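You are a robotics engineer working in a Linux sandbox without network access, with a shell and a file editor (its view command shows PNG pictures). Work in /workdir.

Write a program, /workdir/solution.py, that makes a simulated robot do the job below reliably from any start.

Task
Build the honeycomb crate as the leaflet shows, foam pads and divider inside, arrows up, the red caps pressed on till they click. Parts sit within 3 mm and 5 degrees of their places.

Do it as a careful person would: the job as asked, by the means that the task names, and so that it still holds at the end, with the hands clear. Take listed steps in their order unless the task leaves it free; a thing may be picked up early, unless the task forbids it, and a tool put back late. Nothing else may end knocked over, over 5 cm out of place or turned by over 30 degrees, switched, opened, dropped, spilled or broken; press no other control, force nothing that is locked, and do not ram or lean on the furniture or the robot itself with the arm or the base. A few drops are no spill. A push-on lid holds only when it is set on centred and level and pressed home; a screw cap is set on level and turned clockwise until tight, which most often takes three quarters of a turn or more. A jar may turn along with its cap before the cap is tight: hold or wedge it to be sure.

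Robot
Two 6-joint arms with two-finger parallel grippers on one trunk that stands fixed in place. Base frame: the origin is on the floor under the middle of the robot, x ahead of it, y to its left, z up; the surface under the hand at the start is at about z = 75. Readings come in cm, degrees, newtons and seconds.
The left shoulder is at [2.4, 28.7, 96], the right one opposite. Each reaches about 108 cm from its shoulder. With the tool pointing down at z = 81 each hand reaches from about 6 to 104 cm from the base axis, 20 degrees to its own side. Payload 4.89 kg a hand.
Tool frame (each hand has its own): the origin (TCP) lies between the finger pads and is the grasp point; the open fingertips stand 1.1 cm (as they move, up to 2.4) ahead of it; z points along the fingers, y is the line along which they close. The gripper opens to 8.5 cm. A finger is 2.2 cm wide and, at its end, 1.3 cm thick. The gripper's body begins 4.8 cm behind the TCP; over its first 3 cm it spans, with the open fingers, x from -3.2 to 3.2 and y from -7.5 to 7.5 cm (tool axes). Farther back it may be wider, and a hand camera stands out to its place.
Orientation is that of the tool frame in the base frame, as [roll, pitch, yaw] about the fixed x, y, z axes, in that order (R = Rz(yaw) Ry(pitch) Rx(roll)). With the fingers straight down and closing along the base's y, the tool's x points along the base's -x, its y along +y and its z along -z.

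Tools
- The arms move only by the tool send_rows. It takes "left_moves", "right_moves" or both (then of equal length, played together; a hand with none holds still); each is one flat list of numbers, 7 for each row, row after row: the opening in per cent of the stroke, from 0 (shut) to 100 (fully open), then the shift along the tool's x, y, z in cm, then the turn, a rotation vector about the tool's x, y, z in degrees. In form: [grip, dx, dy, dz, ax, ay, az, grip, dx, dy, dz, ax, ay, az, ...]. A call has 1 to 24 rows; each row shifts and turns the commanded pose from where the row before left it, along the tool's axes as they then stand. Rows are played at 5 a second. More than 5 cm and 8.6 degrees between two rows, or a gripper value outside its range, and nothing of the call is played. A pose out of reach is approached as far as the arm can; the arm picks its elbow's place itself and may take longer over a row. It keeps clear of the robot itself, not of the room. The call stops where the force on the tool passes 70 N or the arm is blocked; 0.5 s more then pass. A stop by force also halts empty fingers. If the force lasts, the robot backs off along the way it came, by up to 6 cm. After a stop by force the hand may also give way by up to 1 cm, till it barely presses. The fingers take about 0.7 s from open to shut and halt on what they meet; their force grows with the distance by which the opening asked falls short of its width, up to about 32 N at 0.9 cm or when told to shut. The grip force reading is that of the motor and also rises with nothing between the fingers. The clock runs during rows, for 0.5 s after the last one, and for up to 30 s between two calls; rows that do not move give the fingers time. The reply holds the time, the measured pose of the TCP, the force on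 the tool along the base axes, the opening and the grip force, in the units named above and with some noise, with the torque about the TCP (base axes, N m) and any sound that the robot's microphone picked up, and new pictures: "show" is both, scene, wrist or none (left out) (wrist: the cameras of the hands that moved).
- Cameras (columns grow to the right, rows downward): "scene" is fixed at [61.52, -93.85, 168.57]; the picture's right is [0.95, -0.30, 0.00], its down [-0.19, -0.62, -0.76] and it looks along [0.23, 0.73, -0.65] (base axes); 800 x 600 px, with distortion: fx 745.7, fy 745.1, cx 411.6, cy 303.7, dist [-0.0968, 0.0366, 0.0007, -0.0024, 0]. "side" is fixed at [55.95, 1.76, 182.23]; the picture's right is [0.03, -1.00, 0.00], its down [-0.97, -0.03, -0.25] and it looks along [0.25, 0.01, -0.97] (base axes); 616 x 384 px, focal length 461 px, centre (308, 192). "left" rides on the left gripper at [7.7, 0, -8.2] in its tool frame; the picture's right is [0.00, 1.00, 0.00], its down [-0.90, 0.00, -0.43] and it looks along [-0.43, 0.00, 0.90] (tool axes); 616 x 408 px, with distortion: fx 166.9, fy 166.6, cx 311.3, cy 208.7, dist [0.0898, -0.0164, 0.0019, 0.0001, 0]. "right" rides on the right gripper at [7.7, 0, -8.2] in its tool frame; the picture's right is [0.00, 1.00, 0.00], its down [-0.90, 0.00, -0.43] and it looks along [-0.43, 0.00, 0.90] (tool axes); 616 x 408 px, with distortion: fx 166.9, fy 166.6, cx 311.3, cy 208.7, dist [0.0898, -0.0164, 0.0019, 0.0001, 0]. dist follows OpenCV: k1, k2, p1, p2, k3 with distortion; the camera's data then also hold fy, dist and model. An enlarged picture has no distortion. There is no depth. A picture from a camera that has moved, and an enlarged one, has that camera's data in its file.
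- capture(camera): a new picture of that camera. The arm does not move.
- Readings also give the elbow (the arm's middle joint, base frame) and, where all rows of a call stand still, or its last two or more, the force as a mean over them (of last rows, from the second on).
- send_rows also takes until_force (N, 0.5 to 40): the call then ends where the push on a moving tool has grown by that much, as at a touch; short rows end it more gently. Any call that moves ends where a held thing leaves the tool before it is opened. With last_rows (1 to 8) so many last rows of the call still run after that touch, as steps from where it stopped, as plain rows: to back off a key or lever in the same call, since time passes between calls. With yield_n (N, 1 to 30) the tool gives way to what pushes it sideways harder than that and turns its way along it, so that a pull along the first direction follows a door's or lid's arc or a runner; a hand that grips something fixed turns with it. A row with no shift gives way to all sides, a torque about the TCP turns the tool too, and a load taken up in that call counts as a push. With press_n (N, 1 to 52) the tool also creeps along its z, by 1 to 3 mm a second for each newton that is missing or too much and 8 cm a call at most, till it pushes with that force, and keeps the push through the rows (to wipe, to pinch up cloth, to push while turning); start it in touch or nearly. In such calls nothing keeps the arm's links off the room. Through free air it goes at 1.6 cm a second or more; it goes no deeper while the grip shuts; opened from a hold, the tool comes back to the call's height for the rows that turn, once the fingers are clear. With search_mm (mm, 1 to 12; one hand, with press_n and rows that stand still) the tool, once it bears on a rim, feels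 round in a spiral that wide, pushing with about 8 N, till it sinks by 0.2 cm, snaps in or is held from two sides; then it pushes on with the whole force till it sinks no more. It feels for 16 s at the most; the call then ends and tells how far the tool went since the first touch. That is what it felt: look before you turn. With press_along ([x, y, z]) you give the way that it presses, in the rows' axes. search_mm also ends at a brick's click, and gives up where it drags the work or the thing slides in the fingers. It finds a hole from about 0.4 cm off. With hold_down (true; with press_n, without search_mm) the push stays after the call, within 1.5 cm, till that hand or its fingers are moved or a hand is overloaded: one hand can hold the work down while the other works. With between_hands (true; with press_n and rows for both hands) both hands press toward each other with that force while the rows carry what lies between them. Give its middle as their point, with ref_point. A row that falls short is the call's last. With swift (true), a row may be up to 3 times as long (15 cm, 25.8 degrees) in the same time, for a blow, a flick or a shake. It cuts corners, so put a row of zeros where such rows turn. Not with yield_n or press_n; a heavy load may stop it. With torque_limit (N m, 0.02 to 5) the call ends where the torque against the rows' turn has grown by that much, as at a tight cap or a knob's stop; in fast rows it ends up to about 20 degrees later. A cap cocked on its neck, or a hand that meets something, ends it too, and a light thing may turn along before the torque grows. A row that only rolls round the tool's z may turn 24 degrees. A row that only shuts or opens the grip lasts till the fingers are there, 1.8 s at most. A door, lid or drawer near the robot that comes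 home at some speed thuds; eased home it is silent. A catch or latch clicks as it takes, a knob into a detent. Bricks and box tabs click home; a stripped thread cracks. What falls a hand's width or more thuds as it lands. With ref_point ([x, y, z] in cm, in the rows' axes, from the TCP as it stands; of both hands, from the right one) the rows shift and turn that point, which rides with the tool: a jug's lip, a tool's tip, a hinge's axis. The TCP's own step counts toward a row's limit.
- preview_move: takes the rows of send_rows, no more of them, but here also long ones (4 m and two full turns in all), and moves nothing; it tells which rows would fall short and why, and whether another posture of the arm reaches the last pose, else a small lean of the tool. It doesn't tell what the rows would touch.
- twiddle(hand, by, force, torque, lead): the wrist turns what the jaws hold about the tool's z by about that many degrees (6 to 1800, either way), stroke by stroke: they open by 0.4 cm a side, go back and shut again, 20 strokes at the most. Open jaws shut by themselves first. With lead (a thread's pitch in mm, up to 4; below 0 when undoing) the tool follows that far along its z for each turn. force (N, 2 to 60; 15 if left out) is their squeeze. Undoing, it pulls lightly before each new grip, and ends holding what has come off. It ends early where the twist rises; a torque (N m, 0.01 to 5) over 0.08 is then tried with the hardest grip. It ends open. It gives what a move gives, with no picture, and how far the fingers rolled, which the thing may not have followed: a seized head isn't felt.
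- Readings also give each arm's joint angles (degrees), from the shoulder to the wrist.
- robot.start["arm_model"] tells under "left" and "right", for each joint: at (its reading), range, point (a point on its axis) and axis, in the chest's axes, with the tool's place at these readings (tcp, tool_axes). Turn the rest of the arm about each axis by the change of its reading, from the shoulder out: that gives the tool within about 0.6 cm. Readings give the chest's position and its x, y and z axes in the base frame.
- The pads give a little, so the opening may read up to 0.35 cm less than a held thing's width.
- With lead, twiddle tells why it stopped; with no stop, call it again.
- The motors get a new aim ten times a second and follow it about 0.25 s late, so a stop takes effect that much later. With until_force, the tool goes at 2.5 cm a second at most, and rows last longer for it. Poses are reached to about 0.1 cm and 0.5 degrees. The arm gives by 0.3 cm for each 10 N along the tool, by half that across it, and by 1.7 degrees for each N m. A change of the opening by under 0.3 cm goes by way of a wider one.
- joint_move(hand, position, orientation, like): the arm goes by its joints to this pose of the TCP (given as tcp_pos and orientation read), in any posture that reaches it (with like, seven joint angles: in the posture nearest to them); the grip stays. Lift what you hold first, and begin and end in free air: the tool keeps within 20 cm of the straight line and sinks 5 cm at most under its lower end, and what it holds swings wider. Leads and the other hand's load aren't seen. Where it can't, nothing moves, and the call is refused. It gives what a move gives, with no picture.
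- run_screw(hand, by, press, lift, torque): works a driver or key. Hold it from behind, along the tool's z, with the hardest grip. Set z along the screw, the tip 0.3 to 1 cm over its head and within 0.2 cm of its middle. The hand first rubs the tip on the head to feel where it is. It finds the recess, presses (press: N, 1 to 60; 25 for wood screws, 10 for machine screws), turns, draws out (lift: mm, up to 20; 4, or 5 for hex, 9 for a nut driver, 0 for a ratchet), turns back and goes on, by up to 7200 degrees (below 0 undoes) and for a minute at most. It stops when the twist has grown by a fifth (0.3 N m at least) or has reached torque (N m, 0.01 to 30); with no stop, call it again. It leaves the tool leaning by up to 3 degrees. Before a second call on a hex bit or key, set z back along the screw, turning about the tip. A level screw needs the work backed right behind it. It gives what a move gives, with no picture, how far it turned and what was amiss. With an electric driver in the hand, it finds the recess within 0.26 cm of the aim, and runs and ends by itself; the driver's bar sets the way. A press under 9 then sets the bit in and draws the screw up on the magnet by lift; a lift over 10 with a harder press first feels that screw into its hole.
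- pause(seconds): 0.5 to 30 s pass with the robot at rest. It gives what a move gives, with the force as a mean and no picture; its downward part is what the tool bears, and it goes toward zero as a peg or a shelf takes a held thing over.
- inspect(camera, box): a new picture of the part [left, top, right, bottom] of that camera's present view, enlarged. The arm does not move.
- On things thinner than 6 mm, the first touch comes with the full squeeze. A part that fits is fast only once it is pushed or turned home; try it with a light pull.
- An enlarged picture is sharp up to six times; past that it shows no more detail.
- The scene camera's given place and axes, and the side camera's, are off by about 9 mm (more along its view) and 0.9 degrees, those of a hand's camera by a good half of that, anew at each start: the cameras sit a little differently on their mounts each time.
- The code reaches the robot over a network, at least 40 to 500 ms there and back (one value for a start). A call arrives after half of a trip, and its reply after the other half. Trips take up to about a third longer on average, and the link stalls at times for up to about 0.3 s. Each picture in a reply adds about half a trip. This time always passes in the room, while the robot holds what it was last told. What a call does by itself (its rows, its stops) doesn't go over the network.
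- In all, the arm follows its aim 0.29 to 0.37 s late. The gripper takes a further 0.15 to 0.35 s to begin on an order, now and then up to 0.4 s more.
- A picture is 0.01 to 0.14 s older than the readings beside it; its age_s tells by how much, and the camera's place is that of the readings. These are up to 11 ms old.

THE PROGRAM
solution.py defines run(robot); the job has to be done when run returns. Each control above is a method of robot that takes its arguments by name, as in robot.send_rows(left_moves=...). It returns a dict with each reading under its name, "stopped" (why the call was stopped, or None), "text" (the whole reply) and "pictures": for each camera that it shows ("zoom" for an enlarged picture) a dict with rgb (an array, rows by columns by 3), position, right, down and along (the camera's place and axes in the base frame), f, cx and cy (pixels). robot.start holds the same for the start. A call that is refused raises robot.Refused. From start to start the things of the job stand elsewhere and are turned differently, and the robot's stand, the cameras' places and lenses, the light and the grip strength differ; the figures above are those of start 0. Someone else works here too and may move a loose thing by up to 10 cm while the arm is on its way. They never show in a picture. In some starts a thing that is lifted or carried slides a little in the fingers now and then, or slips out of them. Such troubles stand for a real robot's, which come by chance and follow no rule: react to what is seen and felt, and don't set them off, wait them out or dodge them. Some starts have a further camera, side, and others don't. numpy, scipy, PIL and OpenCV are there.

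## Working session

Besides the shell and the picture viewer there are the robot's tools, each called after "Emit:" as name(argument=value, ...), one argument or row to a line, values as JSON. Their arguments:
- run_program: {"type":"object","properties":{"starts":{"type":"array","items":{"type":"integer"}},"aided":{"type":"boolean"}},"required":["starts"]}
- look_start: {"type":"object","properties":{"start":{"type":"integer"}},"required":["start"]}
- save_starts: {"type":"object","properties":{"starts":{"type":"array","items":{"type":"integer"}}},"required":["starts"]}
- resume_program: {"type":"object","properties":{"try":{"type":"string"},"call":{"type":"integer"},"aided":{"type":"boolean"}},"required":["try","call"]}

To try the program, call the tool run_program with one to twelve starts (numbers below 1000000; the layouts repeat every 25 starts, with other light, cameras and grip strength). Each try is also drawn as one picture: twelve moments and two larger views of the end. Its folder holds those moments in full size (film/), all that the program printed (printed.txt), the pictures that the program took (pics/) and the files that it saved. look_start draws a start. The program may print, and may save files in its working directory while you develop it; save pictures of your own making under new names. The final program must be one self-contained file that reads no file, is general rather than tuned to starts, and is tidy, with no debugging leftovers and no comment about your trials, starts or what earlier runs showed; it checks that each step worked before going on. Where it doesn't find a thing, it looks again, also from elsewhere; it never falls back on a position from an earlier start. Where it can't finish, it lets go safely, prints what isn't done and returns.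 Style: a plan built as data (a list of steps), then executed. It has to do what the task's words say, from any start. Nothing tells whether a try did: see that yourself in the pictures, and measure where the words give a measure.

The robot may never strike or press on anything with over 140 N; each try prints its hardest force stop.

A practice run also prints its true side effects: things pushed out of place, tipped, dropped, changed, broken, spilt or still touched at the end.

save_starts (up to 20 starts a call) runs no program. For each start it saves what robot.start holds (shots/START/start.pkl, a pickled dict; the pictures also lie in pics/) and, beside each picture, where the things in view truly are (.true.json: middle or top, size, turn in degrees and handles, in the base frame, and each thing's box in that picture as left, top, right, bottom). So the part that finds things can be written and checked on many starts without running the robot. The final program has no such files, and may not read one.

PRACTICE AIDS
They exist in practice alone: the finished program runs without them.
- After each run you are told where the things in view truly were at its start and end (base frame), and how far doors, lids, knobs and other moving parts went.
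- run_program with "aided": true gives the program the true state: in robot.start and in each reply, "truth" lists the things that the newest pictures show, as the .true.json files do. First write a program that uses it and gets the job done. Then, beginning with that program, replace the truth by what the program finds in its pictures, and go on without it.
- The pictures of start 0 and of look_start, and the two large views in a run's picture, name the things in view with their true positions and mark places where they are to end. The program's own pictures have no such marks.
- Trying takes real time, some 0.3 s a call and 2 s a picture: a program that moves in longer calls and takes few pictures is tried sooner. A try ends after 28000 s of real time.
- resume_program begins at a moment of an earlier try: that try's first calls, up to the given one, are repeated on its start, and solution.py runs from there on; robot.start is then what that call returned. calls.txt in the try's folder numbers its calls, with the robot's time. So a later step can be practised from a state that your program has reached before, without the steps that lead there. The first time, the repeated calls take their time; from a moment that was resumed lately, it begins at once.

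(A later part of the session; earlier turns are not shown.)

View /tmp/m2.png

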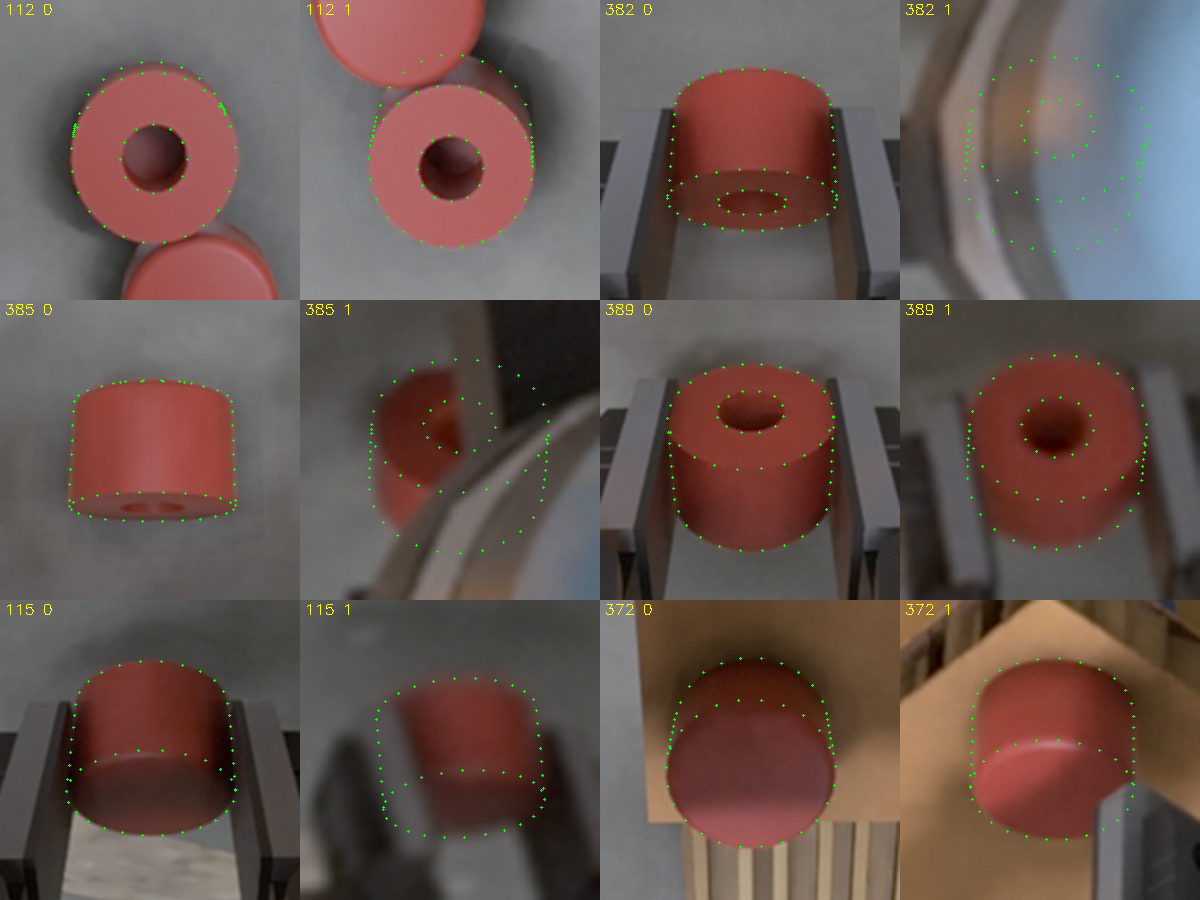

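```bash
cd /workdir; wc -l src/*.py dev/*.py dev/*.sh; cat src/a_geometry.py src/b_parts.py
```

```text
   169 src/a_geometry.py
   225 src/b_parts.py
   374 src/c_vision.py
   192 src/d_hands.py
    96 src/e_grips.py
   396 src/f_cell.py
   115 src/g_choice.py
   222 src/h_handler.py
   235 src/i_builder.py
    47 src/j_plan.py
     4 dev/ed.py
    38 dev/fake.py
    50 dev/kin.py
    76 dev/lib0.py
    81 dev/lib1.py
    28 dev/meas1.py
   112 dev/mech1.py
   120 dev/mech2.py
    11 dev/mont.py
    28 dev/rec.py
    19 dev/res.py
    71 dev/t.py
    68 dev/vis0.py
   101 dev/wrap.py
    19 dev/x1.py
     4 dev/build.sh
     3 dev/lg.sh
     3 dev/sm.sh
  2907 total
"""Builds the honeycomb crate: pads, posts, divider, walls, lid and caps, in the leaflet's order.

The parts are found by fitting their drawn shapes to the pictures of the hand cameras, which are
first calibrated on the crate's base. Lengths are in cm, angles in degrees, forces in N.
"""
import itertools
import math
import os
from dataclasses import dataclass, field
from functools import cached_property

os.environ.setdefault('OPENBLAS_NUM_THREADS', '1')

import cv2
import numpy as np
from scipy.ndimage import gaussian_filter1d
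from scipy.optimize import least_squares
from scipy.spatial import ConvexHull
from scipy.spatial.transform import Rotation

RANDOM = np.random.default_rng(0)
UP = np.array([0.0, 0.0, 1.0])
SIGNS = list(itertools.product((1, -1), repeat=2))


class Trouble(Exception):
    """Something did not go as planned: the message says what, and the weight how gravely."""

    def __init__(self, message, weight=1):
        super().__init__(message)
        self.weight = weight


# ---------------------------------------------------------------- frames and boxes

def twist(steps):
    """Frames from rows of a shift and a rotation vector."""
    steps = np.asarray(steps, float)
    out = np.tile(np.eye(4), steps.shape[:-1] + (1, 1))
    out[..., :3, 3] = steps[..., :3]
    turns = Rotation.from_rotvec(steps[..., 3:].reshape(-1, 3), degrees=True)
    out[..., :3, :3] = turns.as_matrix().reshape(out[..., :3, :3].shape)
    return out


def shift(x=0.0, y=0.0, z=0.0):
    return twist([x, y, z, 0, 0, 0])


def turn(x=0.0, y=0.0, z=0.0):
    return twist([0, 0, 0, x, y, z])


def inv(frames):
    return np.linalg.inv(frames)


def apply(frame, points):
    return np.asarray(points, float) @ frame[:3, :3].T + frame[:3, 3]


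def rotation_vector(frame):
    return Rotation.from_matrix(frame[:3, :3]).as_rotvec(degrees=True)


def difference(a, b):
    """How far, and by what angle, two frames differ."""
    return np.linalg.norm(a[:3, 3] - b[:3, 3]), np.linalg.norm(rotation_vector(inv(a) @ b))


def between(a, b, step, angle):
    """Evenly spaced frames after a, up to and including b."""
    length, swing = difference(a, b)
    count = max(1, math.ceil(max(length / step, swing / angle)))
    share = np.arange(1, count + 1)[:, None] / count
    out = a @ twist(share * np.r_[0, 0, 0, rotation_vector(inv(a) @ b)])
    out[:, :3, 3] = a[:3, 3] + share * (b[:3, 3] - a[:3, 3])
    return out


def midway(a, b):
    out = a @ turn(*rotation_vector(inv(a) @ b) / 2)
    out[:3, 3] = (a[:3, 3] + b[:3, 3]) / 2
    return out


def lifted(heights):
    return twist(np.outer(heights, (0, 0, 1, 0, 0, 0)))


def spun(count):
    """So many even turns about z."""
    return twist(np.outer(np.arange(count) * 360 / count, (0, 0, 0, 0, 0, 1)))


def unit(vectors):
    return vectors / np.maximum(np.linalg.norm(vectors, axis=-1, keepdims=True), 1e-9)


def tilt_of(frame):
    return math.degrees(math.acos(np.clip(frame[2, 2], -1, 1)))


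def heading(vector):
    return math.degrees(math.atan2(vector[1], vector[0]))


def leaning(azimuth, tilt):
    """The tool pointing down and leaning toward azimuth, with its camera on the low side."""
    return turn(z=azimuth) @ turn(y=180 - tilt)


@dataclass
class Boxes:
    """Oriented boxes: their frames and half sizes."""
    frames: np.ndarray
    half: np.ndarray

    @staticmethod
    def spanning(*spans):
        """Boxes along the axes, each given as x0, x1, y0, y1, z0, z1."""
        spans = np.array(spans, float).reshape(-1, 3, 2)
        middles = np.c_[spans.mean(2), np.zeros((len(spans), 3))]
        return Boxes(twist(middles), np.abs(spans[..., 1] - spans[..., 0]) / 2)

    @staticmethod
    def join(groups):
        return Boxes(np.concatenate([group.frames for group in groups], -3),
                     np.concatenate([group.half for group in groups]))

    def at(self, poses):
        return Boxes(poses[..., None, :, :] @ self.frames, self.half)

    def corners(self):
        signs = np.array(list(itertools.product((1, -1), repeat=3)))
        local = self.half[:, None] * signs
        return (local @ self.frames[:, :3, :3].swapaxes(1, 2) + self.frames[:, None, :3, 3])

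    def gaps(self, other, far=5.0):
        """For each pose of these boxes, a lower bound of their distance from the others."""
        frames = self.frames.reshape(-1, len(self.half), 4, 4)
        extent = np.einsum('pbij,bj->pbi', np.abs(frames[..., :3, :3]), self.half)
        other_extent = np.einsum('bij,bj->bi', np.abs(other.frames[:, :3, :3]), other.half)
        apart = np.abs(frames[:, :, None, :3, 3] - other.frames[:, :3, 3])
        pose, i, j = np.nonzero((apart - extent[:, :, None] - other_extent).max(-1) < far)
        a, b = frames[pose, i], other.frames[j]
        axes_a, axes_b = a[:, :3, :3].swapaxes(1, 2), b[:, :3, :3].swapaxes(1, 2)
        crossed = np.cross(axes_a[:, :, None], axes_b[:, None]).reshape(-1, 9, 3)
        axes = np.concatenate([axes_a, axes_b, unit(crossed)], 1)
        gap = np.abs(axes @ (b[:, :3, 3:] - a[:, :3, 3:]))
        gap -= np.abs(axes @ a[:, :3, :3]) @ self.half[i][..., None]
        gap -= np.abs(axes @ b[:, :3, :3]) @ other.half[j][..., None]
        gap[np.linalg.norm(axes, axis=2) < 0.5] = -np.inf
        out = np.full(len(frames), far)
        np.minimum.at(out, pose, gap.max((1, 2), initial=-np.inf))
        return out

    def first_hits(self, eye, rays, grow=0.0):
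        """In how many of its own lengths each ray from the eye meets a box."""
        nearest = np.full(len(rays), np.inf)
        for frame, half in zip(self.frames, self.half + grow):
            start = (eye - frame[:3, 3]) @ frame[:3, :3]
            along = frame[:3, :3].T @ rays.T + 1e-12
            one, two = (-half - start)[:, None] / along, (half - start)[:, None] / along
            enter, leave = np.minimum(one, two).max(0), np.maximum(one, two).min(0)
            nearest = np.where((0 < enter) & (enter < leave), np.minimum(nearest, enter), nearest)
        return nearest


# ---------------------------------------------------------------- the kit

DECK_HEIGHT = 5.3           # top of the base above the bench
HOLDER_HEIGHT = 0.8         # the rack's and the post holder's floor above the bench
PEG_X, PEG_Y = 10.5, 7.2    # the pegs, from the middle of the base
PEG_HEIGHT = 2.4
RAIL_HEIGHT = 1.6
WALL_HEIGHT = 9.95
PIN_TOP = 12.7
LID_THICKNESS = 1.5
PAD_OFFSET = 3.7


def block(x0, x1, y0, y1, z0, z1):
    return list(itertools.product((x0, x1), (y0, y1), (z0, z1)))


def barrel(*rings, sides=24):
    """A round body from rings of radius and height."""
    angles = np.arange(sides) * 2 * math.pi / sides
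    return [(r * math.cos(a), r * math.sin(a), z) for r, z in rings for a in angles]


def outline(corners, normal):
    """The lines of a figure that is drawn on a face."""
    return [(a, b, normal) for a, b in zip(corners, corners[1:] + corners[:1])]


def square(x, y, half, z):
    return [(x + i * half, y + j * half, z) for i, j in ((1, 1), (-1, 1), (-1, -1), (1, -1))]


class Shape:
    """A kind of part: points on its edges and faces to see it by, and boxes to keep clear of."""

    def __init__(self, name, colour, bodies, solids, spacing, lines=(), turns=2):
        self.name, self.colour, self.turns = name, colour, turns
        self.solids, self.core = Boxes.spanning(*solids), Boxes.spanning(solids[0])
        self.hulls = [ConvexHull(np.array(body, float)) for body in bodies]
        self.vertices = np.concatenate([hull.points for hull in self.hulls])
        low, high = self.vertices.min(0), self.vertices.max(0)
        self.middle, self.size = (low + high) / 2, high - low
        self.radius = np.linalg.norm(self.size) / 2
        edges = [edge for hull in self.hulls for edge in self.edges_of(hull)]
        edges += [(np.array(a), np.array(b), normal, normal, True) for a, b, normal in lines]
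        samples = []
        for a, b, left, right, sharp in edges:
            count = max(1, round(np.linalg.norm(b - a) / spacing))
            samples += [np.r_[a + (b - a) * (i + 0.5) / count, unit(b - a), left, right, sharp]
                        for i in range(count)]
        samples = RANDOM.permutation(samples)
        self.points, self.along, self.left, self.right = np.split(samples[:, :12], 4, axis=1)
        self.sharp, self.drawn = samples[:, 12] > 0, (self.left == self.right).all(1)
        self.coats = [self.coat(colour, 56)]
        self.halo = None        # points around a bright part, where the pictures are darker
        self.marks = None       # dark and light points, and their normals, that tell up from down
        self.proof = 0.78, 0.5  # the shares of edges and colour by which it is surely known

    @staticmethod
    def edges_of(hull):
        for face, neighbours in enumerate(hull.neighbors):
            for other in neighbours[neighbours > face]:
                left, right = hull.equations[[face, other], :3]
                if left @ right < 0.9999:
                    a, b = hull.points[np.intersect1d(*hull.simplices[[face, other]])]
                    yield a, b, left, right, left @ right < 0.4

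    def coat(self, colour, count, weight=lambda at, normal: 1):
        """A colour, with points on the faces that have it, and their normals."""
        corners = np.concatenate([hull.points[hull.simplices] for hull in self.hulls])
        normals = np.concatenate([hull.equations[:, :3] for hull in self.hulls])
        sides = corners[:, 1:] - corners[:, :1]
        area = np.linalg.norm(np.cross(sides[:, 0], sides[:, 1]), axis=1)
        area *= weight(corners.mean(1), normals)
        faces = np.searchsorted(area.cumsum(), (np.arange(count) + 0.5) / count * area.sum())
        points = np.einsum('nk,nkj->nj', RANDOM.dirichlet((1, 1, 1), count), corners[faces])
        return colour, points, normals[faces]

    def alike(self, pose):
        """The pose and those that look the same."""
        return pose @ spun(self.turns)

    def tipped(self, pose, x=0, y=0):
        """The pose turned about the part's middle."""
        return pose @ shift(*self.middle) @ turn(x, y) @ shift(*-self.middle)

    def upright(self, pose):
        return self.tipped(pose, 180) if pose[2, 2] < 0 else pose

    def sits(self, pose, goal):
        """Whether the part is as low and as level at the pose as at the goal."""
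        height = apply(pose, self.middle)[2] - apply(goal, self.middle)[2]
        return abs(height) < 0.2 and tilt_of(inv(goal) @ pose) < 3.5

    def distances(self, poses, pose):
        """How far the part's corners are, at each of the poses, from where they are at one."""
        corners = np.c_[self.solids.corners()[0], np.ones(8)].T
        return np.min([np.linalg.norm((poses - same)[:, :3] @ corners, axis=1).max(1)
                       for same in self.alike(pose)], axis=0)

    def hides(self, eye, points):
        """Which of its own points the shape hides from an eye given in its own frame."""
        hidden = np.zeros(len(points), bool)
        for hull in self.hulls:
            normals, offsets = hull.equations[:, :3], hull.equations[:, 3] + 0.02
            rate = (points - eye) @ normals.T + 1e-12
            cross = -(normals @ eye + offsets) / rate
            enter = np.where(rate < 0, cross, 0).max(1)
            hidden |= enter < np.where(rate > 0, cross, 1).min(1).clip(max=1)
        return hidden


def make_base():
    pegs = [(x * PEG_X - 0.54, x * PEG_X + 0.54, y * PEG_Y - 0.54, y * PEG_Y + 0.54, 0, 2.0)
            for x, y in SIGNS]
    rails = [(-7, 7, 0.57 * side, 0.86 * side, 0, RAIL_HEIGHT) for side in (1, -1)]
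    bodies = [block(-12.5, 12.5, -9.2, 9.2, -0.02, 0)]
    bodies += [block(*rail[:5], 1.25) + block(-7, 7, 0.94 * rail[3], *rail[3:]) for rail in rails]
    bodies += [block(*peg) + square(x * PEG_X, y * PEG_Y, 0.32, PEG_HEIGHT)
               for peg, (x, y) in zip(pegs, SIGNS)]
    solids = [(-12.5, 12.5, -9.2, 9.2, -DECK_HEIGHT, 0), (-14, 14, -10.7, 10.7, -DECK_HEIGHT, -3)]
    solids += rails + [peg[:5] + (PEG_HEIGHT,) for peg in pegs]
    shape = Shape('base', 'card', bodies, solids, 0.6)
    shape.coats = [shape.coat('card', 32, lambda at, normal: (at[:, 2] < 0.1) * normal[:, 2] > 0)]
    return shape


def make_post():
    """Its channels open toward +x and +y."""
    core = (-1, 1, -1, 1, 0, WALL_HEIGHT)
    bodies = [block(*core), barrel((0.5, WALL_HEIGHT), (0.5, 12.2), (0.28, PIN_TOP), sides=16)]
    for side in (1, -1):
        section = [(0.6, 0), (0.85, 0), (0.85, WALL_HEIGHT), (0.78, WALL_HEIGHT), (0.6, 9.35)]
        flange = [(out, side * across, z) for out in (1, 2.1) for across, z in section]
        bodies += [flange, [(y, x, z) for x, y, z in flange]]
    solids = [core, (-0.5, 0.5, -0.5, 0.5, WALL_HEIGHT, PIN_TOP),
              (1, 2.1, -0.85, 0.85, 0, WALL_HEIGHT), (-0.85, 0.85, 1, 2.1, 0, WALL_HEIGHT)]
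    return Shape('post', 'blue', bodies, solids, 0.6, turns=1)


def make_board(name, colour, length, height, lines=()):
    span = (-length / 2, length / 2, -0.5, 0.5, 0, height)
    shape = Shape(name, 'card', [block(*span)], [span], 0.5, lines)
    shape.coats = [shape.coat(colour, 28, lambda at, normal: np.abs(normal[:, 1])),
                   shape.coat('card', 28, lambda at, normal: 1 - np.abs(normal[:, 1]))]
    shape.proof = 0.82, 0.5
    return shape


def make_wall(name, length):
    """A board with two arrows over a bar printed on both faces."""
    half = [(0.28, 3.7), (0.28, 6.35), (0.88, 6.35)]
    arrow = [*half, (0, 8.15), *[(-x, z) for x, z in half[::-1]]]
    figures = [[(x + aside, z) for x, z in arrow] for aside in (1.1, -1.1)]
    figures += [[(2.08, 2.8), (2.08, 3.33), (-2.08, 3.33), (-2.08, 2.8)]]
    lines = [line for figure in figures for side in (1, -1)
             for line in outline([(x, 0.5 * side, z) for x, z in figure], (0, side, 0))]
    shape = make_board(name, 'card', length, WALL_HEIGHT, lines)
    ink = np.array([(x, y, z) for y in (0.5, -0.5) for x, z in
                    ((1.1, 7.45), (-1.1, 7.45), (0, 3.06), (1.85, 3.06), (-1.85, 3.06))])
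    shape.marks = ink, ink * (1, 1, -1) + WALL_HEIGHT * UP, ink * (0, 2, 0)
    return shape


def make_lid():
    plate = (-12.5, 12.5, -9.2, 9.2, 0, LID_THICKNESS)
    handle = (-6, 6, -2, 2, LID_THICKNESS, 4.5)
    holes = [line for x, y in SIGNS
             for line in outline(square(x * PEG_X, y * PEG_Y, 0.62, LID_THICKNESS), UP)]
    return Shape('lid', 'card', [block(*plate), block(*handle)], [plate, handle], 0.6, holes)


def make_pad():
    plan = [(6.83, 2.4), (7.69, 2.12), (7.98, 1.25)]
    rings = [(0.1, 0.0), (0.0, 0.4), (0.0, 1.6), (0.09, 1.95)]
    body = [(i * (x - inset), j * (y - inset), z)
            for x, y in plan for inset, z in rings for i, j in SIGNS]
    shape = Shape('pad', 'pale', [body], [(-8, 8, -2.4, 2.4, 0, 2)], 0.4)
    shape.coats = [shape.coat('pale', 24, lambda at, normal: np.abs(normal[:, 2]))]
    shape.halo = np.array([(x, y, 1) for x in range(-7, 8, 2) for y in (3.8, -3.8)]
                          + [(x, y, 1) for x in (9.4, -9.4) for y in (-1.5, 0, 1.5)])
    shape.sharp[:], shape.proof = False, (0.62, 0.85)
    return shape


def make_cap():
    body = barrel((1.39, 0), (1.39, 1.73), (1.2, 1.8))
    hole = outline(barrel((0.58, 0), sides=12), -UP)
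    shape = Shape('cap', 'red', [body], [(-1.3, 1.3, -1.3, 1.3, 0, 1.8)], 0.25, hole, turns=24)
    ring = np.array(barrel((1, 0), sides=6))
    shape.marks = 0.25 * ring, ring, np.tile(-UP, (6, 1))
    return shape


BASE, POST, LID, PAD, CAP = make_base(), make_post(), make_lid(), make_pad(), make_cap()
DIVIDER = make_board('divider', 'pale', 19.6, 8.5)
LONG_WALL, SHORT_WALL = make_wall('long wall', 18.9), make_wall('short wall', 12.3)
BOARDS = (DIVIDER, LONG_WALL, SHORT_WALL)


# ---------------------------------------------------------------- the robot's body

CAMERA = shift(7.7, 0, -8.2) @ turn(y=-25.47) @ turn(z=90)


def fingertip(opening):
    """How far the fingertips stand ahead of the TCP."""
    return math.sqrt(5.7 ** 2 - (opening / 2 - 0.6) ** 2) - 3.3


def gripper_boxes(opening):
    face, tip = opening / 2, fingertip(opening)
    swing = math.degrees(math.asin((face - 0.6) / 5.7))
    finger = Boxes.join([
        Boxes.spanning((-1.1, 1.1, face, face + 0.72, tip - 3.75, tip),
                       (-0.9, 0.9, face, face + 1.3, tip - 3.75, tip - 0.9),
                       (-1.4, 1.4, face, face + 3.1, tip - 5.0, tip - 3.35),
                       (-1.4, 1.4, 4.3, 7.5, -9, -3.4)),
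        Boxes.spanning((-1.8, 1.8, -0.5, 0.6, 0, 6)).at(shift(0, 1.32, -7.2) @ turn(x=-swing))])
    body = Boxes.spanning((-2, 2, -3.4, 3.4, -5.9, -4.8), (-3.2, 3.2, -4.3, 4.3, -8, -5.9),
                          (-3.7, 3.7, -3.7, 3.7, -29, -8), (-5.6, 0, -2, 2, -12.3, -8.1))
    housing = Boxes.spanning((-2.3, 2.3, -1.3, 1.3, -3.2, -0.2)).at(CAMERA)
    return Boxes.join([finger, finger.at(turn(z=180)), body, housing])
```

```bash
cd /workdir; cat src/c_vision.py
```

```text
# ---------------------------------------------------------------- pictures

DIRECTIONS = 8              # edges are sorted by so many directions
COARSE = 4                  # pixels to a cell of the map of what is in the way


@dataclass
class Camera:
    """A hand camera: how it sits on its mount, and the colour that it gives to grey."""
    error: np.ndarray = field(default_factory=lambda: np.zeros(6))
    balance: np.ndarray = field(default_factory=lambda: np.ones(3, np.float32))

    def adapt(self, rgb):
        pixels = rgb.reshape(-1, 3).astype(np.float32)
        high, low = pixels.max(1), pixels.min(1)
        grey = np.median(pixels[(high > 50) & (high < 235) & (low > 0.68 * high)], axis=0)
        self.balance = grey.mean() / grey


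class View:
    """An undistorted picture, with the pose of the hand that took it."""

    def __init__(self, picture, camera, tool, body):
        self.camera, self.tool, self.body = camera, tool, body
        self.rgb = picture['rgb'].astype(np.float32) * camera.balance / 255
        self.focal, self.centre = float(picture['f']), (float(picture['cx']), float(picture['cy']))
        self.size = self.rgb.shape[1::-1]
        self.colours, self.distances = {}, {}

    @property
    def pose(self):
        return self.tool @ CAMERA @ twist(self.camera.error)

    def project(self, points, pose=None):
        local = apply(inv(self.pose if pose is None else pose), points)
        return local[:, :2] / np.maximum(local[:, 2:], 0.1) * self.focal + self.centre

    @cached_property
    def tones(self):
        return cv2.GaussianBlur(self.rgb, (0, 0), 0.8)

    @cached_property
    def slopes(self):
        eased = np.sqrt(self.tones + 0.01)
        return [cv2.Sobel(eased, cv2.CV_32F, *order) / 8 for order in ((1, 0), (0, 1))]

    @cached_property
    def faint(self):
        """The weakest slope that counts as an edge rather than as grain."""
        return max(0.004, 3.5 * float(np.percentile(np.hypot(*self.slopes).mean(2), 30)))

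    def colour(self, name):
        if name not in self.colours:
            smooth = cv2.GaussianBlur(self.rgb, (0, 0), 1.0)
            hue, strength, value = cv2.split(cv2.cvtColor(smooth, cv2.COLOR_RGB2HSV))
            self.colours[name] = {
                'card': (hue > 13) & (hue < 56) & (strength > 0.3),
                'red': ((hue < 13) | (hue > 335)) & (strength > 0.4) & (value > 0.08),
                'blue': (hue > 195) & (hue < 270) & (strength > 0.22),
                'pale': (strength < 0.55) & (value > 0.12)}[name]
        return self.colours[name]

    def edge_distances(self, colour):
        """For each direction, how far each pixel is from an edge that borders on the colour."""
        if colour not in self.distances:
            dx, dy = self.slopes
            channel = (dx ** 2 + dy ** 2).argmax(2)[..., None]
            dx, dy = (np.take_along_axis(d, channel, 2)[..., 0] for d in (dx, dy))
            scale = 100 / self.faint
            edges = cv2.Canny((dx * scale).astype(np.int16), (dy * scale).astype(np.int16),
                              100, 180, L2gradient=True) > 0
            edges &= cv2.dilate(self.colour(colour).astype(np.uint8), np.ones((7, 7))) > 0
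            direction = np.arctan2(dx, -dy) * DIRECTIONS / math.pi
            maps = []
            for index in range(DIRECTIONS):
                off = np.abs((direction - index + DIRECTIONS / 2) % DIRECTIONS - DIRECTIONS / 2)
                maps.append(cv2.distanceTransform((~(edges & (off < 1))).astype(np.uint8),
                                                  cv2.DIST_L2, 5))
            self.distances[colour] = np.array(maps).clip(max=1000)
        return self.distances[colour]

    def free_depth(self, others):
        """How far the camera sees, pixel by pixel, before the robot or the other boxes."""
        columns, rows = (math.ceil(length / COARSE) for length in self.size)
        pixels = (np.mgrid[:rows, :columns].reshape(2, -1).T[:, ::-1] + 0.5) * COARSE
        rays = np.c_[(pixels - self.centre) / self.focal, np.ones(len(pixels))]
        boxes = Boxes.join([self.body, *others]).at(inv(self.pose))
        depth = boxes.first_hits(np.zeros(3), rays).clip(max=1e4).reshape(rows, columns)
        depth = cv2.erode(depth.astype(np.float32), np.ones((3, 3)))
        depth = depth.repeat(COARSE, 0).repeat(COARSE, 1)[:self.size[1], :self.size[0]]
        return np.pad(depth[4:-4, 4:-4], 4, constant_values=-1)

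    def nearest_edges(self, pixels, normals, reach):
        """The offset along each normal of the likeliest edge within reach, or nan."""
        steps = np.arange(-reach - 2, reach + 2.1, 0.5)
        profile = 0
        for aside in (-2, -1, 0, 1, 2):
            start = pixels + aside * normals[:, ::-1] * (1, -1)
            spots = (start[:, None] + normals[:, None] * steps[:, None]).astype(np.float32)
            profile = profile + cv2.remap(self.tones, spots, None, cv2.INTER_LINEAR,
                                          borderMode=cv2.BORDER_REPLICATE) / 5
        slope = gaussian_filter1d(profile, 1.0, axis=1, order=1) ** 2
        slope = np.sqrt((slope / (profile.mean(1, keepdims=True) + 0.01)).mean(2))
        before, here, after = slope[:, :-2], slope[:, 1:-1], slope[:, 2:]
        peak = (here >= before) & (here > after) & (here > 0.6 * self.faint)
        peak &= np.abs(steps[1:-1]) <= reach
        merit = peak * np.sqrt(here) * np.exp(-(steps[1:-1] / reach) ** 2)
        best = np.arange(len(pixels)), merit.argmax(1)
        bend = np.minimum(before[best] - 2 * here[best] + after[best], -1e-9)
        offset = steps[1:-1][best[1]] + 0.25 * (before[best] - after[best]) / bend
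        return np.where(peak[best], offset, np.nan)


# ---------------------------------------------------------------- fitting shapes to pictures

@dataclass
class Fit:
    shape: Shape
    pose: np.ndarray
    count: int              # points on edges that are in view
    edges: float            # share of these that the pictures show
    colour: float           # share of the surface in view that has the right colour

    def merit(self):
        return self.count * (self.edges - 0.55 + 0.3 * (self.colour - 0.7))

    def beats(self, other, margin):
        return self.merit() - other.merit() > margin * (self.count + other.count) / 2

    @property
    def good(self):
        return self.edges > 0.55 and self.colour > 0.45

    @property
    def likely(self):
        return self.good and self.edges > self.shape.proof[0] - 0.14

    @property
    def sure(self):
        return self.edges > self.shape.proof[0] and self.colour > self.shape.proof[1]


class Matcher:
    """Compares poses of one shape with some views, in which the other boxes may hide it."""

    def __init__(self, shape, views, others=()):
        self.shape, self.views = shape, views
        self.depths = [view.free_depth(others) for view in views]

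    @staticmethod
    def turned(local, vectors):
        rows = local[:, :3, :3].swapaxes(0, 1).reshape(-1, 3)
        return (rows @ vectors.T.astype(np.float32)).reshape(3, len(local), len(vectors))

    def sight(self, view, free, local, points):
        """Pixel numbers, rays and visibility of the points, for each pose in the camera's frame."""
        x, y, z = self.turned(local, points) + local[:, :3, 3].T[..., None]
        depth = np.maximum(z, 1)
        x, y = x / depth, y / depth
        u, v = ((slope * view.focal + (centre + 0.5)).clip(0, size - 1).astype(np.int32)
                for slope, centre, size in zip((x, y), view.centre, view.size))
        pixel = v * view.size[0] + u
        return pixel, (x, y, depth), (z > 1) & (depth < free.take(pixel) + 0.5)

    @staticmethod
    def facing(local, points, normals, margin=0.0):
        eyes = -np.einsum('nji,nj->ni', local[:, :3, :3], local[:, :3, 3])
        return eyes @ normals.T.astype(np.float32) > np.float32((points * normals).sum(1) + margin)

    def contours(self, local, some):
        shape = self.shape
        margin = 0.2 * np.linalg.norm(local[:, :3, 3], axis=1)[:, None] * shape.drawn[some]
        left = self.facing(local, shape.points[some], shape.left[some], margin)
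        right = self.facing(local, shape.points[some], shape.right[some], margin)
        return (left ^ right) | (left & right & shape.sharp[some])

    def colour_share(self, poses):
        shape, right, count = self.shape, 0.0, 2.0
        for view, free in zip(self.views, self.depths):
            local = (inv(view.pose) @ poses).astype(np.float32)
            for colour, points, normals in shape.coats:
                pixel, _, seen = self.sight(view, free, local, points)
                seen &= self.facing(local, points, normals)
                right = right + (seen & view.colour(colour).take(pixel)).sum(1)
                count = count + seen.sum(1)
            if shape.halo is not None:
                blue = view.tones[..., 2]
                own = (seen * blue.take(pixel)).sum(1) / (seen.sum(1) + 1e-6)
                pixel, _, seen = self.sight(view, free, local, shape.halo)
                seen &= own[:, None] > 0
                right = right + (seen & (blue.take(pixel) < 0.85 * own[:, None])).sum(1)
                count = count + seen.sum(1)
        return right / count

    def contrast(self, pose):
        """How much darker the shape's marks are, at this pose, than the points beside them."""
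        dark, light, normals = self.shape.marks
        ratios = []
        for view, free in zip(self.views, self.depths):
            local = (inv(view.pose) @ pose)[None].astype(np.float32)
            (a, _, seen), (b, _, also) = (self.sight(view, free, local, at) for at in (dark, light))
            seen &= also & self.facing(local, dark, normals, 0.25 * np.linalg.norm(local[0, :3, 3]))
            red = view.tones[..., 0] + 0.02
            ratios += list(np.log(red.take(b[seen]) / red.take(a[seen])))
        return sum(ratios) / (len(ratios) + 2)

    def right_way(self, fit, doubt=0.0):
        """The fit, turned over if the marks speak for that; in doubt a part stands upright."""
        if self.shape.marks is None:
            return fit
        other = self.shape.tipped(fit.pose, 180)
        evidence = self.contrast(other) - self.contrast(fit.pose) - 0.2 * fit.pose[2, 2]
        return self.judge(other) if evidence > doubt else fit

    def edge_share(self, poses, tolerance, some):
        shape, near, count = self.shape, 0.0, 1e-6
        for view, free in zip(self.views, self.depths):
            local = (inv(view.pose) @ poses).astype(np.float32)
            pixel, (x, y, z), seen = self.sight(view, free, local, shape.points[some])
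            contour = self.contours(local, some)
            seen &= contour
            dx, dy, dz = self.turned(local, shape.along[some])
            direction = np.rint(np.arctan2(dy - y * dz, dx - x * dz) * (DIRECTIONS / math.pi))
            layer = direction.astype(np.int32) & (DIRECTIONS - 1)
            off = view.edge_distances(shape.colour).take(layer * free.size + pixel)
            near = near + (seen / (1 + (off / (1 + float(tolerance) * view.focal / z)) ** 2)).sum(1)
            count = count + 0.15 * contour.sum(1) + 0.85 * seen.sum(1)
        return near / count

    def rate(self, poses, tolerance, some=slice(400)):
        batches = np.array_split(poses, 1 + len(poses) // 300)
        return np.concatenate([self.edge_share(batch, tolerance, some)
                               + 0.5 * self.colour_share(batch) for batch in batches])

    def search(self, pose, pivot, spread, tries=1500):
        """The best rated pose within the spread of shifts and turns about the pivot frame."""
        spread = np.asarray(spread, float)
        grain = np.r_[1, 1, 1, np.full(3, 57 / self.shape.radius)] * (spread > 0)
        free = spread > 0
        first = np.clip((np.prod(spread[free] / grain[free]) / tries) ** (1 / free.sum()), 0.08, 1)

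        def poses(steps):
            return pivot @ twist(steps) @ inv(pivot) @ pose

        flock = RANDOM.uniform(-1, 1, (tries, 6)) * spread
        flock[:tries // 5] *= RANDOM.uniform(0, 0.3, (tries // 5, 1))
        for tolerance in np.geomspace(first, 0.03, 7):
            order = np.argsort(-self.rate(poses(flock), tolerance))
            flock = flock[order[:40]]
            a, b, c = (flock[RANDOM.integers(len(flock), size=240)] for _ in range(3))
            jitter = RANDOM.normal(size=a.shape) * RANDOM.uniform(0, 1, (240, 1)) * tolerance
            young = a + RANDOM.uniform(0, 0.7, (240, 1)) * (b - c) + jitter * grain
            flock = np.r_[flock, young.clip(-spread, spread)]
        return poses(flock[0])

    def matches(self, view, free, pose, reach):
        """The shape's points in view, the edges found for them and the normals of these."""
        shape = self.shape
        local = (inv(view.pose) @ pose)[None].astype(np.float32)
        seen = self.sight(view, free, local, shape.points)[2][0] & self.contours(local, ...)[0]
        seen[seen] = ~shape.hides(inv(local[0])[:3, 3], shape.points[seen])
        points = shape.points[seen]
        pixels = view.project(apply(pose, points))
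        along = view.project(apply(pose, points + 0.05 * shape.along[seen])) - pixels
        normals = unit(along)[:, ::-1] * (1, -1)
        offsets = view.nearest_edges(pixels, normals, reach) if len(points) else np.zeros(0)
        found = np.isfinite(offsets)
        edges = pixels + normals * offsets[:, None]
        return points[found], edges[found], normals[found], len(points)

    def all_matches(self, pose, reach):
        return [self.matches(view, free, pose, reach)
                for view, free in zip(self.views, self.depths)]

    def misfit(self, matches, pose, cameras=None):
        cameras = cameras or [view.pose for view in self.views]
        return np.concatenate([((view.project(apply(pose, points), camera) - edges) * normals
                                ).sum(1) for view, camera, (points, edges, normals, _)
                               in zip(self.views, cameras, matches)])

    def polish(self, pose, pivot, spread):
        """Moves the pose onto the nearest edges, to a fraction of a pixel."""
        spread = np.asarray(spread, float)
        basis = np.diag(spread)[spread > 0]

        def moved(amounts):
            return pivot @ twist(amounts @ basis) @ inv(pivot) @ pose

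        amounts = np.zeros(len(basis))
        for reach in (4, 3, 2):
            matches = self.all_matches(moved(amounts), reach)
            amounts = least_squares(lambda a: np.r_[self.misfit(matches, moved(a)), a], amounts,
                                    loss='cauchy', f_scale=reach / 3, max_nfev=8).x
        return self.judge(moved(amounts))

    def judge(self, pose):
        matches = self.all_matches(pose, 2)
        close = np.abs(self.misfit(matches, pose)) < 1.6
        count = 4 + sum(match[3] for match in matches)
        return Fit(self.shape, pose, count, close.sum() / count,
                   float(self.colour_share(pose[None])[0]))

    def fit(self, pose, spread, pivot=None, tries=1500):
        """The pose near the given one that the views show; by default it turns on the spot."""
        if pivot is None:
            pivot = shift(*apply(pose, self.shape.middle))
        return self.polish(self.search(pose, pivot, spread, tries), pivot, spread)

    def shortlist(self, seeds, tolerance, count):
        """The most promising of many poses, the best first."""
        share = np.concatenate([self.colour_share(batch)
                                for batch in np.array_split(seeds, 1 + len(seeds) // 1000)])
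        seeds = seeds[np.argsort(-share)[:min(30000, (share > 0.45).sum())]]
        return seeds[np.argsort(-self.rate(seeds, tolerance, slice(120)))[:count]]

    def breed(self, seeds):
        """Lets each of many rough poses climb toward a better one; the best come first."""
        grain = np.r_[1, 1, 1, np.full(3, 57 / self.shape.radius)]
        middle = shift(*self.shape.middle)
        for tolerance in (0.7, 0.55, 0.4, 0.3, 0.22, 0.16) if len(seeds) else ():
            steps = RANDOM.normal(size=(len(seeds), 12, 6)) * grain * tolerance
            steps[:, 0] = 0
            young = seeds[:, None] @ middle @ twist(steps) @ inv(middle)
            rates = self.rate(young.reshape(-1, 4, 4), tolerance, slice(160)).reshape(-1, 12)
            order = np.argsort(-rates.max(1))[:max(100, len(seeds) // 2)]
            seeds = young[order, rates.argmax(1)[order]]
        return seeds

    def discover(self, seeds, spread, count):
        """Fits from the first seeds that lie well apart and from look-alikes, the best first."""
        fits = []
        while len(seeds) and len(fits) < count:
            fits.append(self.fit(seeds[0], spread, tries=500))
            apart = self.shape.distances(seeds, seeds[0]) > max(spread[:2])
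            seeds = seeds[apart & (self.shape.distances(seeds, fits[-1].pose) > 1.2)]
        best = max(fits, key=Fit.merit, default=None)
        if best and best.good:
            fits += self.look_alikes(best.pose)
        return sorted(map(self.right_way, fits), key=Fit.merit, reverse=True)

    def look_alikes(self, pose):
        """Fits of the poses that share most of their edges with the given one."""
        shape = self.shape
        if shape is POST:
            return [self.fit(other, (0.4, 0.4, 0, 0, 0, 6), pose, 300)
                    for other in pose @ spun(4)[1:]]
        return [self.fit(pose, (5, 0.2, 0, 0, 0, 2), pose, 500)] if shape in (PAD, *BOARDS) else []


def calibrate(camera, views, base):
    """Finds how the camera sits on its hand from views of the base; returns the base's fit."""
    matchers = [Matcher(BASE, [view]) for view in views]
    fits = [matcher.fit(base, (2.5, 2.5, 2.5, 0, 0, 3), tries=3000) for matcher in matchers]
    fits = [matcher.polish(fit.pose, base, (1, 1, 1, 1, 1, 1))
            for matcher, fit in zip(matchers, fits)]
    matches = [matcher.all_matches(fit.pose, 2)[0] for matcher, fit in zip(matchers, fits)]
    together = Matcher(BASE, views)

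    def placed(values):
        return base @ twist([*values[6:9], 0, 0, values[9]])

    def misfit(values):
        cameras = [view.tool @ CAMERA @ twist(values[:6]) for view in views]
        return np.r_[together.misfit(matches, placed(values), cameras), 0.2 * values[:6]]

    values = np.r_[camera.error, np.zeros(4)]
    for reach in (6, 3, 2, 2):
        values = least_squares(misfit, values, loss='cauchy', f_scale=reach / 2).x
        camera.error = values[:6]
        together = Matcher(BASE, views)
        matches = together.all_matches(placed(values), max(2, reach / 2))
    return together.judge(placed(values))
```

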